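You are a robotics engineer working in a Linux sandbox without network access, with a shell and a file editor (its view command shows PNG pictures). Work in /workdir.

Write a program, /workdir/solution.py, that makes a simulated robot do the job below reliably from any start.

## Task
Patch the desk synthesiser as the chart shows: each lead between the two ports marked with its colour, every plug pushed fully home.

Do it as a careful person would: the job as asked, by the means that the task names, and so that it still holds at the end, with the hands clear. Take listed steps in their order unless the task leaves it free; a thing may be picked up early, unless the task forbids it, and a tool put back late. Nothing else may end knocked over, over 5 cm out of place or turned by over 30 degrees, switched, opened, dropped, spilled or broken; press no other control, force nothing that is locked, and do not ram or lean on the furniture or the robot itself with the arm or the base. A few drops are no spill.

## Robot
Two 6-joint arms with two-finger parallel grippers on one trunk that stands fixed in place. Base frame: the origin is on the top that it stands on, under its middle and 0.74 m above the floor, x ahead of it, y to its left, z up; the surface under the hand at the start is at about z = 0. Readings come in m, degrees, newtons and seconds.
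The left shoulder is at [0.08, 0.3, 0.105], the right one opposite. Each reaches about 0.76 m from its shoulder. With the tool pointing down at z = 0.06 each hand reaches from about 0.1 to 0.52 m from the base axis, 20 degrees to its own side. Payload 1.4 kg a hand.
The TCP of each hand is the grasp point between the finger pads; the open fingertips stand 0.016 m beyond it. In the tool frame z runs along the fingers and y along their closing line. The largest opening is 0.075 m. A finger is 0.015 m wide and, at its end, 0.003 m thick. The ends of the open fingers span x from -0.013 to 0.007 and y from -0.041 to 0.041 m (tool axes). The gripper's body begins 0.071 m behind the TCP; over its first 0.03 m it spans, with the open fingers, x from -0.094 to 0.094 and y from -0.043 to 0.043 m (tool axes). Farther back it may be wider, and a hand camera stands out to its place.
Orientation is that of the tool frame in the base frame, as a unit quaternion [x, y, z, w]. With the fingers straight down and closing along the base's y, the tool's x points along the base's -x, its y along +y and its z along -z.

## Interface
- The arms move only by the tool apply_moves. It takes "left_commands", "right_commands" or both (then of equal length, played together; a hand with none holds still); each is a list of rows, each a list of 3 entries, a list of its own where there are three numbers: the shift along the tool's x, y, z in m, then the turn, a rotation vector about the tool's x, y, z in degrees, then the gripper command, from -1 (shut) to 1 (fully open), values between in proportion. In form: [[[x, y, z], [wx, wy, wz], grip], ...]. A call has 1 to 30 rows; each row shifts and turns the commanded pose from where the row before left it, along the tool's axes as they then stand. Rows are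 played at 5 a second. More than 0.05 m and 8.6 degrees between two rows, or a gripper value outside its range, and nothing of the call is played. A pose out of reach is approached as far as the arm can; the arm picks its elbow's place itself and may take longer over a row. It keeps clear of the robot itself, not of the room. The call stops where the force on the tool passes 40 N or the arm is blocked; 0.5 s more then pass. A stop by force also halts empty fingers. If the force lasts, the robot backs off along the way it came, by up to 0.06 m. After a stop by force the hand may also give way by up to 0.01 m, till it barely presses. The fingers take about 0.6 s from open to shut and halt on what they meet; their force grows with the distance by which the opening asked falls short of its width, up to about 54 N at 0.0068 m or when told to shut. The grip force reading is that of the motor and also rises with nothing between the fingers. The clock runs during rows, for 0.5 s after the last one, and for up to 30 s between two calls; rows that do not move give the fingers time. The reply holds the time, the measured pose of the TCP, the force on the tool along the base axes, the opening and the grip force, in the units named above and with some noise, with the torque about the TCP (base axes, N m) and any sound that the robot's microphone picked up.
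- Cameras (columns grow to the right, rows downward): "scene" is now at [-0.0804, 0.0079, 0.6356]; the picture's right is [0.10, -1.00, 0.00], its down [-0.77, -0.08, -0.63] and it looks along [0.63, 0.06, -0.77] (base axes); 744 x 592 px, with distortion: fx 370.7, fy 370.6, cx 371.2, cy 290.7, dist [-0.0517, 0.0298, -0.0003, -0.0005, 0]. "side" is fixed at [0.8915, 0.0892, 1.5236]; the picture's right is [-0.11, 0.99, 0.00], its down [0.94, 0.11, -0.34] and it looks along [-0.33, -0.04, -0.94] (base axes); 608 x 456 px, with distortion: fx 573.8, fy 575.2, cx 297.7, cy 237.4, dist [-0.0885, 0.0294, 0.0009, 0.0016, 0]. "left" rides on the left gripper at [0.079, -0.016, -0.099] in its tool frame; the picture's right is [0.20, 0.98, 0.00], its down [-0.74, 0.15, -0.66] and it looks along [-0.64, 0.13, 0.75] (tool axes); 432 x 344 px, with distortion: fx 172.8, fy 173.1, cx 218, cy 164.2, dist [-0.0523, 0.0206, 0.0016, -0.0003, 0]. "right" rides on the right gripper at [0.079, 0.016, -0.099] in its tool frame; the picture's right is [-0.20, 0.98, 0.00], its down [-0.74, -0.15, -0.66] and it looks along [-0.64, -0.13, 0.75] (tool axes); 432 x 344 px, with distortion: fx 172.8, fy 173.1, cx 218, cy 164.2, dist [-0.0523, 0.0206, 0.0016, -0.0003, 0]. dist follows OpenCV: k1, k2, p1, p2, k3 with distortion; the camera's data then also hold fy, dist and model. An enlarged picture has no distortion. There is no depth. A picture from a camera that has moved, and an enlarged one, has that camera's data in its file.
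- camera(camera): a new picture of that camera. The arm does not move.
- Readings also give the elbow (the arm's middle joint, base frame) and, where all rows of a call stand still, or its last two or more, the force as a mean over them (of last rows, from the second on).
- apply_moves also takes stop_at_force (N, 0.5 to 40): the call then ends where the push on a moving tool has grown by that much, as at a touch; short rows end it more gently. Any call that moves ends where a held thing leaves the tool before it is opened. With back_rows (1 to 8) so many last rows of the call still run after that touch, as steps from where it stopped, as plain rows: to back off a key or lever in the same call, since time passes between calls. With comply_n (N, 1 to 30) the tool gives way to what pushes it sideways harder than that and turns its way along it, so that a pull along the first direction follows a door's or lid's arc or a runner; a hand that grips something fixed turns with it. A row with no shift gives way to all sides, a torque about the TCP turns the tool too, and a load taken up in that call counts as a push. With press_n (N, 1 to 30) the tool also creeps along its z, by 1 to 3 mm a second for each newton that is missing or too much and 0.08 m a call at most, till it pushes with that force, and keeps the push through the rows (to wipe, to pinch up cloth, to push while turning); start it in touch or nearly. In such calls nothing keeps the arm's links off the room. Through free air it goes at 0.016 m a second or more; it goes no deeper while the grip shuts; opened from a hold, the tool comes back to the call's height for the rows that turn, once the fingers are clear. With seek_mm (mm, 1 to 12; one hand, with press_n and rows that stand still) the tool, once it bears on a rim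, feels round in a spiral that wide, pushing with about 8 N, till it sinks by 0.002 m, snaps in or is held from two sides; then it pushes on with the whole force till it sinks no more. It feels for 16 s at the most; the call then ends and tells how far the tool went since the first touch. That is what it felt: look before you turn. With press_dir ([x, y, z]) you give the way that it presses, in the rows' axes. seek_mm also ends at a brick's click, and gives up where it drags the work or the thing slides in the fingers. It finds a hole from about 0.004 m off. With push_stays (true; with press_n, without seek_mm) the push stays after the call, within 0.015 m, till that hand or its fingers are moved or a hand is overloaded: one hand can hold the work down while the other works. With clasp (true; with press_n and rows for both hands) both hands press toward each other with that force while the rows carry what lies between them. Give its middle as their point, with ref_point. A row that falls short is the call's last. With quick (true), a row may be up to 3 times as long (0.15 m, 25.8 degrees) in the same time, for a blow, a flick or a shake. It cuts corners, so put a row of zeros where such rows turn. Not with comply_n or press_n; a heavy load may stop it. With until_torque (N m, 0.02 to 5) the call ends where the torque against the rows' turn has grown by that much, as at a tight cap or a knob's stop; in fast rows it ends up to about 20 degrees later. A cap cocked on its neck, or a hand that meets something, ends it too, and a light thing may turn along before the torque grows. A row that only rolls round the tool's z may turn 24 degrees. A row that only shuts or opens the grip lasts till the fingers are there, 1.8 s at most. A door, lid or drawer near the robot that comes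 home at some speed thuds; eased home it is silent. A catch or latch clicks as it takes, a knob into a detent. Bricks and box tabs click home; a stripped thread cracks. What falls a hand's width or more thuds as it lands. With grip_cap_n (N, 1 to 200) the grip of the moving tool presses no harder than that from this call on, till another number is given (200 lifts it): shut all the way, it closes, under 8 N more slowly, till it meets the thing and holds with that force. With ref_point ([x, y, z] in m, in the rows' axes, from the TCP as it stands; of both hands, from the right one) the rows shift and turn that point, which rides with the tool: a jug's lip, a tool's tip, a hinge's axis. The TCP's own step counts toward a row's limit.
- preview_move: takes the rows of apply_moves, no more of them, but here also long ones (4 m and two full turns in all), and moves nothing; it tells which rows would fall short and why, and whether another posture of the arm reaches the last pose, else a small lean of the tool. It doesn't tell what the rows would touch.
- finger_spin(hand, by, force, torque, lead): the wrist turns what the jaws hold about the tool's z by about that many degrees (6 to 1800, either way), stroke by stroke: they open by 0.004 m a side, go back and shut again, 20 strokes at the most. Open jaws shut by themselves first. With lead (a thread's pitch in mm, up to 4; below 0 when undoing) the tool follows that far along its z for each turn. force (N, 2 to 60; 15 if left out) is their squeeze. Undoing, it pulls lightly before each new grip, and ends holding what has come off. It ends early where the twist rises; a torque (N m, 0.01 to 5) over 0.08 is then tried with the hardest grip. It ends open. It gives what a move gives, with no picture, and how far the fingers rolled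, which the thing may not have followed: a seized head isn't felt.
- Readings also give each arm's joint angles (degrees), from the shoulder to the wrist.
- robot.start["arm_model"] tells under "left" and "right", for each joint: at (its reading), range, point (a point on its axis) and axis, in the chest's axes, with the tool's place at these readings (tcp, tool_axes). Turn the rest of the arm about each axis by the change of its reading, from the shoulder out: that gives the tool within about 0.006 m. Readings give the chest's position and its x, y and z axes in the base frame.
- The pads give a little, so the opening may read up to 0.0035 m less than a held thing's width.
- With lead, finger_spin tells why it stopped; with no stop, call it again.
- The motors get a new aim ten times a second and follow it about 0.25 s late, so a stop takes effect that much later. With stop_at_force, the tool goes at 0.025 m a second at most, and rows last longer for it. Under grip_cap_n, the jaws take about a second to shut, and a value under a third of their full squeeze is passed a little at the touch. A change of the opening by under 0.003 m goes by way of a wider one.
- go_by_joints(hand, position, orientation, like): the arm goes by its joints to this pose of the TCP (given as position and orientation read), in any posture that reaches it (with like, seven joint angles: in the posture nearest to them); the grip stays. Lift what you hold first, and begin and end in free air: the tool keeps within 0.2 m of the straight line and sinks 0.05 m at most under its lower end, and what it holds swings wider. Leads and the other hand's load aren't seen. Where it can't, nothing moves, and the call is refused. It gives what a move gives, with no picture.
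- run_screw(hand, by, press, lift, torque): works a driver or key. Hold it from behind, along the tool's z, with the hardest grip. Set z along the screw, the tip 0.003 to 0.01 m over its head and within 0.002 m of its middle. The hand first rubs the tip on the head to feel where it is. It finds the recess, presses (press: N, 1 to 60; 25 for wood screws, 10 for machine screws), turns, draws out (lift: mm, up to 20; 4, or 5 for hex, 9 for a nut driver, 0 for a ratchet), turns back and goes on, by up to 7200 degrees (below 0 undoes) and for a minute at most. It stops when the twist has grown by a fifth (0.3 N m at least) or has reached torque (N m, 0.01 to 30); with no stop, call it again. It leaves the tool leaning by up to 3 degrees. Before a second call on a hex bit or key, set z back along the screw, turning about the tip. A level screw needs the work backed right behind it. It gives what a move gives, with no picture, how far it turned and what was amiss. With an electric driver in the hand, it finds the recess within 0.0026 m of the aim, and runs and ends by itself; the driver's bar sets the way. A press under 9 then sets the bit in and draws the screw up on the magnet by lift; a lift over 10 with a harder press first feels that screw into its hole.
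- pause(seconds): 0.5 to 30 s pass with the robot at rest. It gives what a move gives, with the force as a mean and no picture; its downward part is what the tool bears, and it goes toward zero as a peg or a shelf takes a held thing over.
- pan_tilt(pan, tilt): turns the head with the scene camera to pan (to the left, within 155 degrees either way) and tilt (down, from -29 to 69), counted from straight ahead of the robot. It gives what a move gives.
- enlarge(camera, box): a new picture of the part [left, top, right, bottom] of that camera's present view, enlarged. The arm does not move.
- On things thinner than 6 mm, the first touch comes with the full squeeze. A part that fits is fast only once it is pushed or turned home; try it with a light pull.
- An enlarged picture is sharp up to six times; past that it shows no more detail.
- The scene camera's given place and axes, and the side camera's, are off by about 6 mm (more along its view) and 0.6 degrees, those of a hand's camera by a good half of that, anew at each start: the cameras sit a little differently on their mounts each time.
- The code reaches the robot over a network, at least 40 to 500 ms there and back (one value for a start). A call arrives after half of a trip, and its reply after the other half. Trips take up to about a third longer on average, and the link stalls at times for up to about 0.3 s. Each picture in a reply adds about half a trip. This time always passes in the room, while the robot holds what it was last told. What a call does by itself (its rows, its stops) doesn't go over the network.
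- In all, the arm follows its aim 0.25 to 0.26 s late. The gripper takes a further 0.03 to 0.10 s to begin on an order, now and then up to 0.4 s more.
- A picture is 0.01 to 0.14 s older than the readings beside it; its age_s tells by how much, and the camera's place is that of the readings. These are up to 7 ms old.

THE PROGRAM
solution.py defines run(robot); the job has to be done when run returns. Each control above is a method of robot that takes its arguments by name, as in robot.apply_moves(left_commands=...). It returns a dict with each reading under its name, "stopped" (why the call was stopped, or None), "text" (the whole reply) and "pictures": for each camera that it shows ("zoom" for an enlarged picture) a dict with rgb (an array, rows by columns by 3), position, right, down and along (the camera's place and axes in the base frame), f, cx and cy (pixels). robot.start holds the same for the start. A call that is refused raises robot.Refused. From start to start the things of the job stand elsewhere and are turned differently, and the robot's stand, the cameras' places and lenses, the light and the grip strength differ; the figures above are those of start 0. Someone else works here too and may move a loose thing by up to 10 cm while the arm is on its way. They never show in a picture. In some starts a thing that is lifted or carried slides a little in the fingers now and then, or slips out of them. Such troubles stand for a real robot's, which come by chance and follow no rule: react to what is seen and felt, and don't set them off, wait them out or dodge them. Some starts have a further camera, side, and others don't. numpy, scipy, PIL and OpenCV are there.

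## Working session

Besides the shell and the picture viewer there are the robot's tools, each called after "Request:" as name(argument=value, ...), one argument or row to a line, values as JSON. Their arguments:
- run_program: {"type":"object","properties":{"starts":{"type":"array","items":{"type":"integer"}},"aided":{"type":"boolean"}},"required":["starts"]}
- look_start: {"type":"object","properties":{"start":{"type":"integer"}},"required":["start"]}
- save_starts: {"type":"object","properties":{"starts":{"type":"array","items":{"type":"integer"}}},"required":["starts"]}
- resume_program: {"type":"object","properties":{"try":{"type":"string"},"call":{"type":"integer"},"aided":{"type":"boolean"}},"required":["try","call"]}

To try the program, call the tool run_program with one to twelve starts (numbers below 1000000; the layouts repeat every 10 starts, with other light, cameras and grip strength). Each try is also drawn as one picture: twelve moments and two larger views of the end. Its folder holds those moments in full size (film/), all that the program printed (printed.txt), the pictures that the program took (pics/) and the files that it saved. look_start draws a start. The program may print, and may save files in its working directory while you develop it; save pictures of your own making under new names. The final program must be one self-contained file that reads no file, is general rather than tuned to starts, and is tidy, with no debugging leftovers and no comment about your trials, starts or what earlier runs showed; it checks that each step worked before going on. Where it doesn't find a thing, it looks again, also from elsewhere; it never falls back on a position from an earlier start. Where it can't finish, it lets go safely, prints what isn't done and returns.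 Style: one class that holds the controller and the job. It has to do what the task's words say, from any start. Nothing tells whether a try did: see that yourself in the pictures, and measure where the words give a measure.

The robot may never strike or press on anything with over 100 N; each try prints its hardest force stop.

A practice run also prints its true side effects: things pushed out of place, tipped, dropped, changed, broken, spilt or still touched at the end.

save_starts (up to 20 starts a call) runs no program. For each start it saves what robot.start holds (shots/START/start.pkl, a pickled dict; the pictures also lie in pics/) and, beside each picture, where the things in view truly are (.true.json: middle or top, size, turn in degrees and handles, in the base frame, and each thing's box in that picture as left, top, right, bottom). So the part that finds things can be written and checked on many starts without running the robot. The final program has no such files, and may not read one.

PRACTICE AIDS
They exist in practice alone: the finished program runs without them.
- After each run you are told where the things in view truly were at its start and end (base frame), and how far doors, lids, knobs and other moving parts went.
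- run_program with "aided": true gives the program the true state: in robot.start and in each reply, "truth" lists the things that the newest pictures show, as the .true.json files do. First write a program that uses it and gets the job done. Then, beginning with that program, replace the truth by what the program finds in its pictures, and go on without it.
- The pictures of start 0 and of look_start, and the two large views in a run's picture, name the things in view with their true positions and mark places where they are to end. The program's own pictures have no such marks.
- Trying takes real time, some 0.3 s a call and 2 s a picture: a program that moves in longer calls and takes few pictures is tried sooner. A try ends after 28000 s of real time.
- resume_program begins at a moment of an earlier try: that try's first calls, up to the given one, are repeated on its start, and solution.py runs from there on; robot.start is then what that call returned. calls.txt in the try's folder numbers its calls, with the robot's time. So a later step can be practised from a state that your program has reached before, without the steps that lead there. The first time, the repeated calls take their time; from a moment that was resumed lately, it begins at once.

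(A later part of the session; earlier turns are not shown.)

```bash
cd /workdir && cat src/g_hand.py
```

```text
    # Handling a plug

    def clench(self, arm, plug, point):
        """Shuts the fingers on the plug, whose point the arm reckons to be at this place."""
        tool = self.tool(arm)
        self.set_fingers(arm, 0)
        if not 0.0105 < self.opening(arm) < 0.015:
            raise Setback(f"the {plug.colour} plug is not between the fingers")
        axis = unit(plug.axis @ tool[:3, :3] * [1, 0, 1])
        arm.held = plug
        arm.grasp = SimpleNamespace(point=into(tool, point) * [1, 0, 1], axis=axis, first_axis=axis,
                                    evidence={}, offers=0, entries=[])

    def take(self, plug):
        """Looks at a lying or standing plug from close by and grips it; returns the plan for it."""
        drift, arm = 0, None
        for _ in range(4):
            plan = self.plan(plug)
            if np.isinf(plan.cost):
                raise Setback(f"a {plug.colour} plug lies where no hand can take it")
            grasp = self.grasp_pose(plug.point + drift + 0.002 * Z * (plug.port is not None), plug.axis,
                                    plan.slant, self.approaches(plug.axis, plan.angle))
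            back = Z if plug.port is None else -grasp[:3, 2]
            ready = self.joints_for(plan.arm, shifted(grasp, 0.04 * back))
            if arm is plan.arm and abs(ready - self.joints(arm)).max() < 12 * DEG:
                break
            arm = plan.arm
            if plug.point[2] < PANEL_Z - 0.005:
                self.reach(arm, ready, 0.027)
            else:
                self.reach(arm, self.joints_near(arm, shifted(grasp, 0.04 * back + 0.135 * Z)), 0.027)
                self.glide(arm, shifted(grasp, 0.04 * back), 0.02)
            views = self.close_views(arm, plug.point)
            if plug.port is None:
                fit = self.refit(views, plug)
                if fit.score < 0.35:
                    raise Setback(f"a {plug.colour} plug is no longer where it was")
                plug.point, plug.axis, drift = fit.point, fit.axis, fit.drift
            else:
                self.register(views[0])
                drift = out_of(self.camera_frame(arm.hand), into(views[0].frame, plug.point)) - plug.point
        else:
            raise Setback(f"a {plug.colour} plug does not show clearly")
        self.glide(arm, shifted(grasp, 0.014 * back))
        self.steer(arm, self.tool(arm), shifted(grasp, 0.007 * back))
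        self.settle(arm, grasp, 0.0015, 3)
        self.clench(arm, plug, plug.point + drift)
        plan.drift = drift
        return plan

    def lift(self, arm):
        """Lifts the held plug off the ground, or draws it out of its port."""
        plug, start = arm.held, self.tool(arm)
        if plug.port is not None:
            depth = PANEL_Z + SHAFT - plug.point[2]
            for force in np.arange(3, 24, 2):
                risen = self.tool(arm)[2, 3] - start[2, 3]
                if risen > depth - 0.002:
                    break
                self.bear(arm, shifted(start, (risen + 0.003) * Z), -force)
            else:
                raise Setback(f"the {plug.colour} plug does not come out of its port")
        plug.port, plug.home = None, False
        if plug.point[2] > PANEL_Z - 0.005:
            self.rise(arm, self.raised(arm, start, 0.05, self.headroom(plug) + 0.015))
        else:
            self.glide(arm, shifted(start, 0.05 * Z))

    @staticmethod
    def headroom(plug):
        """How high a plug is carried over the panel: lower, if its cable could pull at the synthesiser."""
        return ALOFT if plug.mate.port is None else 0.1

    def rise(self, arm, goal):
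        """Goes up to a pose in steps. If that moves the synthesiser, the camera passes over the tautest loop to shed it."""
        loops, height = self.loops(), self.tool(arm)[2, 3]
        while height < goal[2, 3]:
            height = height + 0.035 if loops and height < goal[2, 3] - 0.045 else goal[2, 3]
            self.glide(arm, shifted(goal, (height - goal[2, 3]) * Z), 0.02)
            if loops and self.panel_moved():
                camera = out_of(self.tool(arm), HOOKS[2])
                ends = loops.pop(np.argmin(abs(norm(loops - camera).sum(1) - CABLE)))
                way = (ends.mean(0) - camera) * [1, 1, 0]
                height = max(height - 0.035, 0.15)
                self.glide(arm, shifted(goal, (height - goal[2, 3]) * Z))
                goal = shifted(goal, unit(way) * min(norm(way) + 0.04, 0.15))
                self.glide(arm, shifted(goal, (height - goal[2, 3]) * Z))
                self.panel_moved()

    def raised(self, arm, tool, least, most):
        """The tool pose moved up by as much, between least and most, as the held lead allows."""
        tools = shifted(tool, np.linspace(most, least, 12)[:, None] * Z)
        return tools[np.argmax(np.r_[self.span(arm, tools[:-1]) < SPAN, True])]

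    def levelled(self, arm, spot, pitch=82 * DEG, droop=10 * DEG):
        """Joint angles that hold the plug about level, its tail turned inward and its cable over a spot."""
        heading = np.arctan2(*(spot - arm.base)[1::-1]) + arm.side * 5 * DEG
        axes = turn(Z, heading) @ turn(Y, pitch) @ turn(Z, arm.side * (np.sign(self.slant(arm)) * 90 * DEG + droop))
        return self.joints_near(arm, pose(spot + TRAIL * (axes @ arm.grasp.axis) * [1, 1, 0] - axes @ arm.grasp.point, axes))

    def hang(self, arm, spot):
        """Holds the plug up so that its mate hangs at a spot above the panel.

        The hand rolls only while it points down, or the cable would wind round the fingers.
        """
        now, goal = self.joints(arm), self.levelled(arm, spot + DROP * Z)
        if self.tool(arm)[2, 3] < 0.35:
            stoop = np.r_[now[0], np.array([2, 70, 80, 0]) * DEG]
            self.play(arm, [np.r_[stoop, now[5]], np.r_[stoop, goal[5]], np.r_[now[0], goal[1:]]], 0.025)
        if abs(goal - self.joints(arm)).max() > 4 * DEG:
            self.play(arm, [goal], eased=True)

    def hand_over(self, giver, taker, spot):
        """Of two hands that hold a lead, one lets go, so that its plug hangs from the other at the spot."""
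        aside = spot + [-0.02, 0.19 * giver.side, 0.16]
        self.play(giver, [self.levelled(giver, aside, 100 * DEG, -20 * DEG)], 0.025)
        self.play(taker, [self.levelled(taker, spot + DROP * Z)], 0.025)
        self.play(giver, [self.levelled(giver, spot + 0.045 * Z, 108 * DEG, -20 * DEG)], 0.02)
        self.set_fingers(giver, 0.06)
        giver.held = None
        self.glide(giver, shifted(self.tool(giver), [-0.03, 0.08 * giver.side, -0.02]), 0.006)

    def catch(self, arm, plug, spot):
        """Grips the plug that hangs near the spot; the hand lies flatter if it pushes the cable away."""
        def grasp(back):
            return self.grasp_pose(self.middle(plug) + [0, back * arm.side, -BODY / 2], -Z, np.array(lean), -arm.side * Y)

        lean = 58 * DEG
        for shift in ([0, 0, 0.03], [-0.04, 0, 0.06], [0.04, 0, 0.04], [-0.02, 0, 0.1]):
            plug.point, plug.axis = spot, -Z
            self.reach(arm, self.joints_near(arm, shifted(grasp(0.13), shift)), 0.07)
            self.reading = self.robot.pause(seconds=4)
            if self.seek_hanging(self.close_views(arm, spot + 0.02 * Z, 0.13), plug, spot):
                break
        else:
            raise Setback(f"the hanging {plug.colour} plug does not show")
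        arm.grip = 0.2
        self.glide(arm, grasp(0.045), 0.015)
        for step in range(14):
            before, fit = plug.point, self.spot_hanging(self.close_views(arm, plug.point, 0.055), plug)
            if fit:
                plug.point, plug.axis = fit.point + fit.drift * [1, 0, 1], fit.axis
            if fit and norm((plug.point - before) * [0.5, 1, 0]) < 0.004 + 0.0003 * step:
                across, ahead, up = (self.middle(plug) - out_of(self.tool(arm), PINCH)) * [1, -arm.side, 1]
                if abs(across) < 0.011 and -0.005 < ahead < 0.0015 + 0.0002 * step and abs(up) < 0.004:
                    return self.clench(arm, plug, plug.point)
                if ahead > 0.025:
                    lean = 58 * DEG + np.clip(-arm.side * plug.axis[1], -0.1, 0.4)
                    self.glide(arm, grasp(0.002), 0.007)
                elif ahead > 0.001:
                    lean += min(DEG + ahead / 0.13, 4 * DEG)
                self.settle(arm, grasp(-0.0015), 0.001, 2)
            else:
                self.reading = self.robot.pause(seconds=self.random.uniform(2, 3))
        self.glide(arm, grasp(0.1))
        raise Setback(f"the hanging {plug.colour} plug does not keep still")

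    def hover(self, arm, tip):
        """Holds the plug upright over a place, above the finished leads, from the hand's own side."""
        headings = -arm.side * np.arange(30, 121, 10) * DEG
        tools = self.upright(arm, np.append(tip[:2], PANEL_Z + ALOFT), headings)
        joints = np.array([self.joints_near(arm, tool) for tool in tools])
        cost = norm(np.swapaxes(self.true_pose(arm, joints) - tools, 1, 2)) @ [1, 1, 1, 50] + 2 * np.cos(headings) ** 2
        self.play(arm, [joints[cost.argmin()]], 0.025)

    def sight_held(self, arm, hole=None):
        """Measures how the plug sits in the fingers; returns where the arm would reckon a hole near it to be."""
        grasp, middle = arm.grasp, out_of(self.tool(arm), PINCH)
        views = self.close_views(arm, [middle, self.tip(arm) if hole is None else hole], 0.045)
        exact = hole is not None and self.register(views[0]) >= 4
        fix = views[0].frame @ np.linalg.inv(self.camera_frame(arm.hand))
        tool = fix @ self.tool(arm)
        point, axis = self.likeliest_hold(arm, tool, views, exact)
        across, depth = tool[:3, 1], np.cross(tool[:3, 1], axis)
        ties = ([(station, across, across @ tool[:3, 3], 0.001) for station in (0, -BODY)]
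                + [(station, depth, depth @ point, 0.0005) for station in (0, SHAFT)])
        fit = self.edge_fit(views[:1 + exact], arm.held.colour, point, axis, ties, reach=0.0008)
        grasp.point, grasp.axis = into(tool, fit.point + fit.drift), fit.axis @ tool[:3, :3]
        return None if hole is None else into(fix, hole + fit.drift)

    def likeliest_hold(self, arm, tool, views, exact):
        """The pose of the held plug that these views and, less so, the earlier ones speak for most."""
        grasp = arm.grasp
        along, aside, lean = np.moveaxis(grid(np.arange(-10, 11) / 1000, np.arange(-18, 19) / 1000, np.arange(-21, 22, 3) * DEG), -1, 0)
        axes = unit(turn(Y, lean) @ grasp.first_axis + grasp.axis * Y)
        points = (PINCH + grasp.point * Y + (along[..., None] + (BODY + SHAFT) / 2) * grasp.first_axis
                  + aside[..., None] * np.cross(Y, grasp.first_axis) - SHAFT / 2 * axes)
        slid = norm(points - BODY / 2 * axes - PINCH)
        able = slid < 0.011
        doubt = 0.1 * (slid[able] / 0.008) ** 2 + 0.1 * (lean[able] / 0.2) ** 2
        points, axes = out_of(tool, points[able]), axes[able] @ tool[:3, :3].T
        shaft = out_of(tool, grasp.point + np.linspace(0.003, 0.02, 5)[:, None] * grasp.axis)
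        for view in views:
            scores = np.zeros(able.shape)
            scores[able] = self.held_scores(view, arm.held.colour, points, axes)
            if view.camera == "scene" and not exact:
                scores = maximum_filter(scores, (7, 7, 1))
            share = 1 - self.hidden(view, shaft).mean()
            grasp.evidence[view.camera] = grasp.evidence.get(view.camera, 0) * (1 - 0.55 * share) + share * scores
        best = np.argmax(sum(grasp.evidence.values())[able] - doubt)
        return points[best], axes[best]

    def tip(self, arm):
        return out_of(self.tool(arm), arm.grasp.point + SHAFT * arm.grasp.axis)

    def enter(self, arm, port):
        """Steers the held plug's tip into the port; returns the hole as the arm reckons it.

        The hole may lie a little off where it is seen; each miss lowers the odds of the offsets near it.
        """
        plug, cost = arm.held, self.heading_costs(arm, port)
        heading = HEADINGS[cost.argmin()]
        arm.grasp.entries.append((port, heading))
        if np.isinf(cost.min()):
            raise Setback(f"the {plug.colour} plug sits too askew in the fingers")
        height = max(self.headroom(plug), min(self.tip(arm)[2] - PANEL_Z, ALOFT))
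        self.glide(arm, self.raised(arm, self.upright(arm, self.hole(port), heading), 0.045, height), 0.02)
        self.panel_moved()
        self.glide(arm, self.upright(arm, self.hole(port) + 0.019 * Z, heading))
        hole = self.sight_held(arm, self.hole(port))
        offsets = 0.0003 * grid(np.arange(-12, 13), np.arange(-12, 13), [0]).reshape(-1, 3)
        odds = np.exp(-(norm(offsets) / 0.0017) ** 2)
        for attempt in range(10):
            if attempt == 6 or plug.pushes > 1:
                self.stir(arm, hole, heading)
                plug.pushes = 0
            if attempt % 2 == 0:
                if self.settle(arm, self.upright(arm, hole + 0.008 * Z, heading), 0.003, 3) > 0.012:
                    raise Setback(f"the {plug.colour} plug is held back from its port")
                hole = self.sight_held(arm, self.hole(port))
            aim = hole + offsets[np.argmax(np.exp(-(cdist(offsets, offsets) / MOUTH) ** 2) @ odds)]
            if self.dip(arm, aim, heading):
                plug.port, plug.point, plug.axis = port, self.hole(port) + (SHAFT - 0.006) * Z, -Z
                return aim
            odds *= 1 - 0.8 * np.exp(-(norm((hole + offsets - self.tip(arm))[:, :2]) / MOUTH) ** 2)
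            self.bear(arm, self.upright(arm, hole + 0.004 * Z, heading), -1.5)
        raise Setback(f"the {plug.colour} plug does not go into its port")

    def stir(self, arm, hole, heading):
        """Sweeps the tip round the hole in widening circles, to push away a cable that lies there."""
        self.settle(arm, self.upright(arm, hole + 0.002 * Z, heading), 0.002, 3)
        angles = np.linspace(0, 6 * np.pi, 37)
        tips = hole + turn(Z, angles)[..., 0] * np.minimum(0.002 * angles, 0.026)[:, None]
        self.play(arm, self.joints_for(arm, self.upright(arm, tips + 0.002 * Z, heading)), 0.006)
        self.glide(arm, self.upright(arm, hole + 0.012 * Z, heading))

    def dip(self, arm, hole, heading):
        """Brings the tip just over the hole and lowers it; says whether it has sunk in."""
        for height in (0.005, 0.003, 0.002, 0.002, 0.002, 0.002, 0.002):
            miss = self.tip(arm) - hole
            if norm(miss[:2]) < 0.001 and miss[2] < 0.0035:
                break
            self.steer(arm, self.tool(arm), self.upright(arm, hole + height * Z, heading))
        for depth in (0.001, 0.004, 0.008, 0.008):
            self.steer(arm, self.tool(arm), self.upright(arm, hole - depth * Z, heading))
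            miss = self.tip(arm) - hole
            if miss[2] < -0.0055:
                return True
            if norm(miss[:2]) > 0.0022 and miss[2] > -0.002:
                break
        return False

    def bear(self, arm, goal, force):
        """Aims the soft joints so far past a pose that the plug presses down there with a force."""
        joints = self.joints_for(arm, goal)
        tool, points, axes = self.chain(arm, joints + arm.errors[:6])
        torques = dot(np.cross(out_of(tool, arm.grasp.point) - points, -force * Z), axes)
        self.play(arm, [np.clip(joints + torques / STIFFNESS, JOINT_LOW, JOINT_HIGH + 2 * DEG)], 0.021, 5 * DEG)

    def push(self, arm, hole):
        """Pushes the entered plug on: in its own port till it snaps home, if the hand has room, else till it is steady."""
        def depth(force=0):
            return hole[2] - self.tip(arm)[2] - GIVE * force

        plug, heading = arm.held, self.heading(arm)
        depths = np.linspace(STEADY, SHAFT if plug.port == plug.goal else 0.02, 8)
        joints = self.joints_for(arm, self.upright(arm, hole - depths[:, None] * Z, heading))
        deepest = depths[np.argmax(np.r_[self.clearance(arm, joints, 0.014, plug, working=True)[1:] < 0.002, True])]
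        for force in (1, 2, 3.5, 5, 7, 9, 11, 13, 15, 17, 19, 21):
            self.bear(arm, self.upright(arm, hole - min(depth() + 0.002, deepest) * Z, heading), force)
            plug.home = plug.port == plug.goal and "snap" in self.reading["text"]
            if plug.home or depth(force) + 0.003 > deepest < SHAFT or force > 10 and depth(force) < 0.006:
                break
        for more in (2, 4) if plug.home else ():
            self.bear(arm, self.upright(arm, hole - SHAFT * Z, heading), force + more)
        self.bear(arm, self.tool(arm), 0)
        plug.point = self.hole(plug.port) + (0 if plug.home else max(SHAFT - depth(), 0)) * Z
        if depth() < 0.008 and not plug.home:
            plug.port = None
            raise Setback(f"the {plug.colour} plug has only met the rim of its port")

    def regrip(self, arm, hole):
        """Takes the plug anew as it stands, at a slant that suits its own port; says whether this hand has one."""
        plug = arm.held
        point = hole + (plug.point[2] - PANEL_Z) * Z
        tools = self.grasp_pose(point + 0.002 * Z, -Z, SLANTS, turn(Z, self.heading(arm)) @ X)
        cost = self.awkwardness(arm, tools, plug)
        if plug.port == plug.goal:
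            cost += self.awkwardness(arm, shifted(tools, hole - point), plug) + 1.5 * abs(SLANTS - 40 * DEG)
        elif self.onward(arm, plug, plug.port) < self.onward(self.other(arm), plug, plug.port):
            cost += self.entry_options(arm, plug, plug.goal)
        else:
            return False
        if np.isinf(cost[STANDS].min()):
            return False
        grasp = tools[STANDS][cost[STANDS].argmin()]
        arm.held = None
        self.set_fingers(arm, 0.022)
        self.glide(arm, grasp)
        self.settle(arm, grasp, 0.0015, 3)
        self.clench(arm, plug, point)
        return True

    def set_down(self, arm):
        """Lowers the held plug as far to the hand's own side as its lead allows, and lets it go."""
        spots = np.linspace(out_of(self.synth, 0.3 * arm.side * Y), self.tip(arm), 30)
        spots[:, 2] = self.ground(spots) + 0.06
        tools = pose(spots, aimed(-arm.side * 70 * DEG, 20 * DEG))
        tool = tools[np.argmax(self.span(arm, tools) < SPAN)]
        self.travel(arm, self.joints_near(arm, self.raised(arm, tool, 0, 0.35)))
        self.glide(arm, tool, 0.02)
        arm.held.point = None
        self.let_go(arm)

    def let_go(self, arm):
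        """Opens the fingers, draws them up and back, off the plug and its cable, and rests the arm."""
        arm.held = None
        self.set_fingers(arm, np.clip(self.opening(arm), 0.024, 0.07))
        tool = self.tool(arm)
        if tool[2, 3] < 0.22:
            self.glide(arm, shifted(tool, 0.03 * Z - 0.015 * tool[:3, 2]))
            self.rise(arm, shifted(tool, (0.265 - tool[2, 3]) * Z - 0.015 * tool[:3, 2]))
            self.glide(arm, shifted(self.tool(arm), -0.05 * tool[:3, 2]), 0.02)
        self.rest(arm)
```

```bash
cd /workdir && cat src/h_job.py; cat dev.py; cat x1.py; cat mk.sh part.sh
```

```text
    # The job

    def pick(self, ends):
        """Takes up the plug of a lead that is next in turn; a standing one is the easiest to take."""
        self.track_panel()
        choices = [plug for plug in ends if plug.port is not None and (plug.mate.port is None or not plug.home)]
        if not choices:
            self.survey(ends)
            choices = [plug for plug in ends if plug.point is not None]
        if not choices:
            raise Setback(f"the {ends[0].colour} lead was not found")
        plug = min(choices, key=lambda plug: self.plan(plug).cost)
        plan = self.take(plug)
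        plug.pushes += plug.port == plug.goal
        if plug.mate.port is not None and plug.port == plug.goal and plug.pushes < 2:
            self.push(plan.arm, self.hole(plug.goal) + plan.drift)
            self.let_go(plan.arm)
            self.inspect(plug)
        else:
            self.lift(plan.arm)

    def meeting_spot(self):
        return np.array([0.4, np.clip(self.synth[1, 3] - 0.01, -0.03, 0.03), PANEL_Z + ALOFT + 0.045])

    def share(self, arm):
        """Lets the mate of the held plug hang, for the other hand to take it."""
        arm.grasp.offers += 1
        self.hang(arm, self.meeting_spot())
        self.catch(self.other(arm), arm.held.mate, self.meeting_spot())
        arm.grasp.offers = 0
        self.arms["right"].held.goal, self.arms["left"].held.goal = sorted(self.wanted[arm.held.colour])
        self.sight_held(self.other(arm))

    def line_up(self):
        """Brings both held plugs upright side by side, the one that has to go farthest over its port; returns its arm."""
        lower, upper = sorted(self.arms.values(), key=lambda arm: self.tip(arm)[2])
        self.hover(upper, self.tip(lower) + 0.12 * upper.side * Y)
        first = min(self.arms.values(), key=lambda arm: arm.side * PORTS[arm.held.goal, 1])
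        shift = self.hole(self.port_for(first)) - self.tip(first)
        for arm in sorted(self.arms.values(), key=lambda arm: -arm.side * shift[1]):
            self.hover(arm, self.tip(arm) + shift)
        return first

    def insert(self, arm):
        """Puts the held plug home, or else part of the way into a port for this or the other hand to take it anew."""
        plug = arm.held
        self.sight_held(arm)
        hole = self.enter(arm, self.port_for(arm))
        self.push(arm, hole)
        if not plug.home and self.regrip(arm, hole):
            if plug.port != plug.goal:
                return self.lift(arm)
            self.push(arm, hole)
        self.let_go(arm)
        self.inspect(plug)

    def advance(self, ends):
        """Does the next step with a lead, whichever that is for what the hands hold."""
        holding = [arm for arm in self.arms.values() if arm.held]
        awkward = [arm for arm in holding if len(arm.grasp.entries) > 2 or not 0 < self.slant(arm) < 71 * DEG]
        if not holding:
            self.pick(ends)
        elif len(holding) == 2 and awkward:
            self.hand_over(awkward[0], self.other(awkward[0]), self.meeting_spot())
        elif len(holding) == 2:
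            self.insert(self.line_up())
        elif holding[0].held.mate.port is None and holding[0].grasp.offers < 3:
            self.share(holding[0])
        elif awkward:
            self.set_down(holding[0])
        else:
            self.insert(holding[0])

    def recover(self, ends):
        """After a setback, notes which plugs are lost, raises those still held and draws the other hands back."""
        for arm in self.arms.values():
            if arm.held and self.opening(arm) < 0.009:
                arm.held.point = None if arm.held.port is None else arm.held.point
                arm.held = None
        for arm in self.arms.values():
            with contextlib.suppress(Setback):
                if not arm.held or arm.held.port is not None:
                    self.let_go(arm)
                elif self.tip(arm)[2] < ALOFT:
                    self.rise(arm, self.raised(arm, self.tool(arm), 0, PANEL_Z + self.headroom(arm.held) - self.tip(arm)[2]))
        for plug in ends:
            if plug.port is not None:
                self.inspect(plug)

    def patch(self, colour):
        """Works at one lead till both its plugs are home, or else lays it down."""
        ends, setbacks = [plug for plug in self.plugs if plug.colour == colour], 0
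        for _ in range(40):
            if setbacks > 7 or all(plug.home for plug in ends):
                break
            try:
                self.advance(ends)
            except Setback as setback:
                self.note(setback)
                setbacks += 1
                self.recover(ends)
        for arm in self.arms.values():
            if arm.held:
                with contextlib.suppress(Setback):
                    self.set_down(arm)
                with contextlib.suppress(Setback):
                    self.let_go(arm)

    def note(self, setback):
        print(f"Setback: {setback}.")

    def work(self):
        """Patches all leads, looks them over and mends what is amiss; says what remains undone."""
        try:
            self.prepare()
            for _ in range(3):
                for colour in self.lead_order():
                    self.patch(colour)
                self.track_panel()
                for plug in self.plugs:
                    if plug.port is not None:
                        self.inspect(plug)
                if all(plug.home for plug in self.plugs):
                    break
        except (Setback, self.robot.Refused) as setback:
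            self.note(setback)
        undone = sorted({plug.colour for plug in self.plugs if not plug.home}) if self.plugs else list(COLOURS)
        print(f"Not patched: {', '.join(undone)}." if undone else "All leads are patched.")


def run(robot):
    Patcher(robot).work()


import pickle as _pk, time as _time, os as _os, traceback as _tb
np.set_printoptions(precision=4,suppress=True,linewidth=250)
_log=open('log.txt','w'); _t0=_time.time()
def log(*a):
    _log.write(' '.join(str(x) for x in a)+'\n'); _log.flush()
_limit=[1e9]
class _Spy:
    def __init__(s,r): s.r=r; s.start=r.start; s.Refused=r.Refused; s.n=0; s.truth=None
    def __getattr__(s,k):
        def f(**kw):
            if _time.time()-_t0>_limit[0]: raise RuntimeError('late')
            out=getattr(s.r,k)(**kw); s.n+=1
            if out.get('truth'): s.truth=out['truth']
            if k=='apply_moves':
                extra=[l for l in out['text'].split('\n') if l.strip() and not l.startswith(('left_','right_','chest','head','time','stops so far')) and 'allow a turn' not in l]
                if extra: log('      TEXT',s.n,extra)
            return out
        return f
def _truth(self,colour,near=None):
    t=[x for x in self.robot.truth or [] if x['name']==colour+' patch plug']
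    if near is not None: t=sorted(t,key=lambda x:norm(np.array(x['centre'])-near))[:1]
    return [(list(map(float,x['centre'])),x.get('tilt')) for x in t]
def _wrap(name,after=None,before=None):
    f=getattr(Patcher,name,None)
    if f is None: return
    def g(self,*a,**k):
        if before: before(self,*a,**k)
        r=f(self,*a,**k)
        if after: after(self,r,*a,**k)
        return r
    setattr(Patcher,name,g)
def _short(x):
    if isinstance(x,list): return x[0].colour
    if hasattr(x,'hand'): return x.hand
    if hasattr(x,'mate'): return f'{x.colour}@{x.point} ax {None if x.axis is None else x.axis.round(2)} port {x.port}'
    if isinstance(x,float): return round(x/DEG)
    return x
def _stamp(self): return '[#%d t%.0f r%.0f]'%(self.robot.n,self.reading['time'],_time.time()-_t0)
for _n in ('calibrate','study_chart','enter','seat','push','survey','hand_over','set_down','let_go','take','advance','hang','catch','hover','line_up','insert'):
    _wrap(_n,before=lambda self,*a,_n=_n,**k: log(_stamp(self),_n,*map(_short,a)))
def _looked(self,v,*a): v.n=self.robot.n; v.sig=int((v.rgb*255).round().astype(int).sum())
_wrap('look',_looked)
_wrap('register',lambda self,r,v,*a: log('      reg',v.n,r,(1000*((v.frame-v.f0)@[0,0,.125,1])[:3]).round(1)),lambda self,v,*a: setattr(v,'f0',v.frame))
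_wrap('read_chart',lambda self,r,v: (log('chart',v.n,r,self.wanted,None if self.chart is None else (self.chart[:3,3],self.chart[0,1]/DEG)),_dump(self,'chart',[v],None)))
_os.makedirs('fits',exist_ok=True)
def _state(self): return {k:v for k,v in self.__dict__.items() if k not in('robot','reading','lenses','marks')}
def _dump(self,kind,views,args):
    vs=[SimpleNamespace(**{k:x for k,x in v.__dict__.items() if k not in('rgb','layers')}) for v in views]
    _dump.k=getattr(_dump,'k',0)+1
    _pk.dump((kind,vs,args,self.robot.truth,_state(self)),open('fits/%04d_%s_%d.pkl'%(self.robot.n,kind,_dump.k),'wb'))
def _fit(f): return f'c {f.point-0.004*f.axis} ax {f.axis.round(2)} tilt {np.degrees(np.arccos(-f.axis[2])):.0f} dr {(f.drift*1000).round(1)} sc {f.body:.2f} {f.shaft:.2f}'
_depth=[0]
def _edge(self,f,views,colour,point,axis,ties=(),*a,**k):
    if not _depth[0]:
        log('      fit',[v.n for v in views],_fit(f),_truth(self,colour,f.point)); _dump(self,'fit',views,(colour,point,axis,ties,[f]))
_wrap('edge_fit',_edge)
def _spotted(self,f,view,colour,resting):
    _depth[0]=0; log('      ray',view.n,colour,_fit(f),_truth(self,colour,f.point)); _dump(self,'ray',[view],(colour,resting,[f]))
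_wrap('fit_on_ray',_spotted,lambda *a: _depth.__setitem__(0,1))
def _refitted(self,f,views,plug):
    _depth[0]=0; log('      refit',[v.n for v in views],_fit(f),_truth(self,plug.colour,f.point)); _dump(self,'refit',views,(plug,[f]))
_wrap('refit',_refitted,lambda *a: _depth.__setitem__(0,1))
_wrap('plan',lambda self,r,plug: log('    plan',_short(plug),'goal',plug.goal,'->',r.arm.hand,'slant %.0f angle %.0f cost %.1f'%(r.slant/DEG,r.angle/DEG,r.cost)))
_wrap('gauge',lambda self,r,plug: log('    gauge',self.robot.n,plug.colour,plug.port,plug.home,'h %.1f sc %.2f'%(r[0]*1000,r[1]),_truth(self,plug.colour,plug.point)))
_wrap('bear',lambda self,r,arm,goal,F: log('        bear',self.robot.n,F,'tip',(1000*(self.tip(arm)-PANEL_Z*Z)).round(1),'F',self.reading[arm.hand+'_ft_force']))
_wrap('sight_held',lambda self,r,arm,*a: log('      held',(1000*self.middle(arm.grasp)).round(1),'slant %.1f skew %.1f'%(np.arctan2(arm.grasp.axis[0],arm.grasp.axis[2])/DEG,arm.grasp.axis[1]/DEG),'' if not a else ('miss',(1000*(self.tip(arm)-r)).round(1)),'q',(self.joints(arm)/DEG).round()))
def _steered(self,r,arm,now,goal,*a):
    T=self.tool(arm); h=arm.hand
    log('        steer',self.robot.n,(1000*(goal-now)[:3,3]).round(1),'moved',(1000*(T-self._was)[:3,3]).round(1),'lag',((self.solve(arm,arm.command)-self.joints(arm))/DEG).round(1),'F',self.reading[h+'_ft_force'])
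_wrap('steer',_steered,lambda self,arm,*a: setattr(self,'_was',self.tool(arm)))
_wrap('set_fingers',lambda self,r,arm,*a,**k: log('      fingers',self.robot.n,a,self.opening(arm),self.reading[arm.hand+'_grasp_force']))
def save(self,name):
    d=dict(self.__dict__); d.pop('robot'); _pk.dump(d,open(f'state_{name}.pkl','wb')); log(_stamp(self),'SAVED',name)
def restore(robot,path):
    P=Patcher.__new__(Patcher); P.__dict__.update(_pk.load(open(path,'rb'))); P.robot=_Spy(robot)
    return upgrade(P)
Patcher.note=lambda self,s: log(_stamp(self),'SETBACK',s)
def _snap(self,*a):
    _snap.k=getattr(_snap,'k',0)+1; save(self,'%d'%self.robot.n)
_wrap('advance',before=_snap)

_os.makedirs('snaps',exist_ok=True)
def snap(self,tag,at=None,r=0.2):
    v=self.look('scene',self.synth[:3,3]+0.12*Z if at is None else at,r)
    cv2.imwrite('snaps/%04d_%s.jpg'%(self.robot.n,tag),(v.rgb[...,::-1]*255).astype('u1'))
def snapping(*names):
    for n in names: _wrap(n,lambda self,*a,n=n,**k: snap(self,n))
_wrap('dip',lambda self,r,*a: log('      dip',r))
_wrap('travel',lambda self,r,arm,goal: log('        travel',self.robot.n,arm.hand,(goal/DEG).round(),'span %.3f'%self.span(arm,self.tool(arm)),'open',self.opening(arm)))
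def _hung(self,f,views,plug):
    _depth[0]=0; arm=self.arms[views[0].camera]; colour,spot=plug.colour,plug.point
    if not f: log('      hanging',[v.n for v in views],None); return
    log('      hanging',[v.n for v in views],_fit(f),_truth(self,colour,f.point),'off',(1000*(self.middle(f)+f.drift*[1,0,1]-out_of(self.tool(arm),PINCH))*[1,-arm.side,1]).round()); _dump(self,'hang',views,(colour,spot,[f]))
_wrap('spot_hanging',_hung,lambda *a: _depth.__setitem__(0,1))
_fails=[0,2]
def _note(self,s):
    log(_stamp(self),'SETBACK',s); snap(self,'setback'); _fails[0]+=1
    if _fails[0]>=_fails[1]: raise RuntimeError('enough')
Patcher.note=_note
_wrap('glide',lambda self,r,arm,*a: log('        glide',self.robot.n,arm.hand[0],'z %.0f'%(1000*self.tool(arm)[2,3]),'lag',((self.solve(arm,arm.command)-self.solve(arm,self.read_pose(arm)))/DEG).round(1),'F',self.reading[arm.hand+'_ft_force'],'held' if arm.held else 'free'))
_wrap('seek_hanging',lambda self,r,views,plug,spot: (log('      seek',[v.n for v in views],r,(1000*(plug.point-spot)).round(),plug.axis.round(2),_truth(self,plug.colour,plug.point)),_dump(self,'seek',views,(plug.colour,spot,[SimpleNamespace(point=plug.point,axis=plug.axis)]))))
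for _n in ('regrip','stir','lift','rise'):
    _wrap(_n,before=lambda self,*a,_n=_n,**k: log(_stamp(self),_n,a[0].hand))
def upgrade(P):
    for p in P.plugs: p.__dict__.setdefault('pushes',0)
    for a in P.arms.values():
        if hasattr(a,'grasp'): a.grasp.__dict__.setdefault('entries',[]); a.grasp.__dict__.setdefault('offers',0)
    return P
_wrap('panel_moved',lambda self,r: (log(_stamp(self),'MOVED',(1000*(self.synth-self.mat)[:2,3]).round(),'%.1f'%((self.synth-self.mat)[1,0]/DEG)),snap(self,'moved')) if r else 0)
def run(robot):
  try:
    _fails[1]=9
    P=Patcher(_Spy(robot))
    _wrap('prepare',lambda self,r:(save(self,'prep'),log('synth',self.synth[:3,3],self.synth[1,0]/DEG,[a.errors[9:11] for a in self.arms.values()])))
    snapping('catch','hand_over','enter','let_go')
    _limit[0]=5200
    P.work()
    log('all' if all(p.home for p in P.plugs) else 'not done',_stamp(P))
  except Exception: log(_tb.format_exc())
#!/bin/bash
cd /workdir; cat src/[a-z]_*.py dev.py $1 > solution.py; python3 -m py_compile solution.py && echo built
#!/bin/bash
# part.sh run from to [width]
awk -v a=$2 -v b=$3 '/^\[#/{n=substr($1,3)+0} n>=a && n<b' runs/$1/log.txt | grep -v -E "SAVED|advance" | sed -e 's/  */ /g' -e 's/array//g' -e 's/\[ /[/g' -e 's/ \]/]/g' | cut -c1-${4:-150}
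```

```bash
cd /workdir && ./part.sh 035_start41 395 480 170 | head -60; tail -15 runs/035_start41/log.txt
```

```text
[#401 t515 r1132] survey yellow
 ray 405 yellow c [0.4285 -0.1799 0.016] ax [-0. 1. 0.] tilt 90 dr [0. -0. -0.] sc 0.77 0.67 [([0.426, -0.178, 0.016], 90)]
 ray 406 yellow c [0.3805 -0.1801 0.016] ax [-0. 1. 0.] tilt 90 dr [-0. -0. -0.] sc 0.74 0.71 [([0.378, -0.178, 0.016], 90)]
 plan yellow@[0.4285 -0.1759 0.016] ax [-0. 1. 0.] port None goal None -> right slant 50 angle 0 cost 1.8
 plan yellow@[0.4285 -0.1759 0.016] ax [-0. 1. 0.] port None goal None -> right slant 50 angle 0 cost 1.8
 plan yellow@[0.3805 -0.1761 0.016] ax [-0. 1. 0.] port None goal None -> right slant 50 angle 0 cost 1.8
[#406 t515 r1141] take yellow@[0.3805 -0.1761 0.016] ax [-0. 1. 0.] port None
 plan yellow@[0.3805 -0.1761 0.016] ax [-0. 1. 0.] port None goal None -> right slant 50 angle 0 cost 1.8
 travel 407 right [-6. 17. 101. 65. 39. 82.] span 0.000 open 0.0266
 refit [408, 409] c [0.3804 -0.1801 0.016] ax [-0. 1. 0.] tilt 90 dr [-3.1 1.2 -0.3] sc 0.78 0.69 [([0.378, -0.178, 0.016], 90)]
 plan yellow@[0.3804 -0.1761 0.016] ax [-0. 1. 0.] port None goal None -> right slant 50 angle 0 cost 1.8
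 glide 410 r z 38 lag [0.4 -0.4 0.9 -0.7 1. 0.4] F [0.2, -0.3, 1.4] free
 steer 411 [-3. 5.2 -6.2] moved [-1.7 4.9 -6.9] lag [0.6 -0.6 1.1 -0.6 1.1 0.3] F [0.2, -0.8, 2.2]
 steer 412 [-1.3 0.3 -6.3] moved [-0.8 0.2 -3.3] lag [0.6 -0.1 1.3 -1.1 1.1 0.1] F [0.7, -0.5, 4.5]
 steer 413 [-0.5 0.1 -3.] moved [0.4 -0.5 0.2] lag [0.8 0.3 1.6 -1.5 0.8 0.1] F [-2.0, -0.3, 6.2]
 steer 414 [-0.9 0.6 -3.3] moved [-0.1 0.7 -0.3] lag [0.9 0.7 1.6 -1.8 0.6 -0.1] F [-1.1, -3.1, 9.6]
 fingers 415 (0,) 0.0128 55.7
[#415 t531 r1154] lift right
 glide 416 r z 69 lag [-0.2 -1.3 -0.2 0.4 0.4 0.1] F [3.3, -1.5, -2.0] held
[#416 t533 r1157] hang right [0.4 0.0224 0.25]
[#419 t549 r1189] catch left yellow@[0.4285 -0.1759 0.016] ax [-0. 1. 0.] port None [0.4 0.0224 0.25]
 travel 420 left [-1. 1. 66. 85. -65. 88.] span 0.000 open 0.0701
 seek [422, 423] True [120. -138. -5.] [0.01 -0.14 -0.99] [([0.508, -0.115, 0.25], 4)]
 glide 424 l z 270 lag [-0.1 0.5 0.4 -0.2 0. 0.1] F [-8.5, 4.3, -4.0] free
 hanging [425, 426] c [0.5173 -0.1006 0.2539] ax [0.04 -0.14 -0.99] tilt 8 dr [-1.4 0.4 -2.4] sc 0.42 0.63 [([0.519, -0.098, 0.25], 3)] off [-6. 32. -6.]
 hanging [428, 429] c [0.5243 -0.1059 0.2483] ax [0.07 -0.12 -0.99] tilt 8 dr [0. 2.4 3.2] sc 0.48 0.61 [([0.516, -0.103, 0.25], 2)] off [2. 38. -5.]
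 hanging [431, 432] c [0.5231 -0.1023 0.2488] ax [0.05 -0.02 -1.] tilt 3 dr [-0.7 2. 2.4] sc 0.70 0.79 [([0.519, -0.101, 0.251], 3)] off [0. 35. -5.]
 glide 433 l z 273 lag [-0.3 1. -0.6 0.1 0.2 -0.3] F [-8.4, 5.3, -4.6] free
 steer 434 [-0.5 -8.8 -6.9] moved [-40.8 13.4 -39.7] lag [-0.4 2. -3.3 2.1 0.4 0.3] F [-2.4, 1.7, -0.8]
 steer 435 [40.3 -22.2 32.9] moved [-0.2 1.1 -1.3] lag [-0.2 1.9 -3.1 2. 0.3 0.9] F [0.7, 0.9, 0.0]
 hanging [436, 437] None
 hanging [439, 440] None
 hanging [442, 443] None
 hanging [445, 446] None
 hanging [448, 449] None
 hanging [451, 452] None
 hanging [454, 455] None
 hanging [457, 458] None
 hanging [460, 461] None
 hanging [463, 464] None
 hanging [466, 467] None
 glide 469 l z 261 lag [0.2 -0.1 -0.8 0.9 -0.4 0.7] F [5.9, -1.9, 3.9] free
[#469 t633 r1402] SETBACK the hanging yellow plug does not keep still
[#470 t633 r1403] let_go left
 fingers 471 (np.float64(0.0454),) 0.0454 0.0
 travel 472 left [0. -12. 82. 70. 0. 0.] span 0.000 open 0.0454
[#473 t639 r1416] hang right [0.4 0.0224 0.25]
[#473 t639 r1416] catch left yellow@[0.5226 -0.1024 0.2473] ax [0.05 -0.02 -1.] port None [0.4 0.0224 0.25]
 travel 474 left [-1. 1. 66. 85. -65. 88.] span 0.000 open 0.0704
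 seek [476, 477] True [121. -124. -3.] [0. 0. -1.] [([0.517, -0.1, 0.251], 3)]
 glide 478 l z 275 lag [-0.2 1.1 -0. -0.3 0.2 -0.5] F [-0.8, 1.0, 2.1] free
 hanging [479, 480] c [0.5197 -0.1013 0.2503] ax [0.04 -0.01 -1.] tilt 3 dr [1.1 -0.7 2.] sc 0.72 0.80 [([0.517, -0.1, 0.251], 3)] off [-0. 49. -10.]
 glide 481 l z 274 lag [-0.1 0.7 -0. -0.2 0.3 -0.1] F [2.2, 0.1, 2.2] free
 steer 482 [1.1 -6.6 -7.] moved [-38.5 18.3 -43.1] lag [-0.4 4.3 -8.6 4.8 0.4 0.4] F [4.4, -2.0, 2.1]
 steer 483 [39.6 -24.8 36.1] moved [-1.6 0.3 2.7] lag [-0.4 3.6 -6.6 3.6 0.4 0.1] F [-4.5, 2.2, -0.9]
 hanging [484, 485] None
 hanging [487, 488] None
 hanging [490, 491] None
 hanging [493, 494] None
 hanging [496, 497] None
    ~~~~~~~~~~~^^^^^^^^^^^^
  File "solution.py", line 1683, in g
    r=f(self,*a,**k)
  File "solution.py", line 1683, in g
    r=f(self,*a,**k)
  File "solution.py", line 1569, in insert
    hole = self.enter(arm, self.port_for(arm))
                           ~~~~~~~~~~~~~^^^^^
  File "solution.py", line 1002, in port_for
    for port in range(len(PORTS)) if port not in taken and norm(PORTS[port] - anchors).max() < SPAN}
                                                           ~~~~~~~~~~~~~~~~~~~~~~~~~~~~~~~^^
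    return umr_maximum(a, axis, None, out, keepdims, initial, where)
ValueError: zero-size array to reduction operation maximum which has no identity
```

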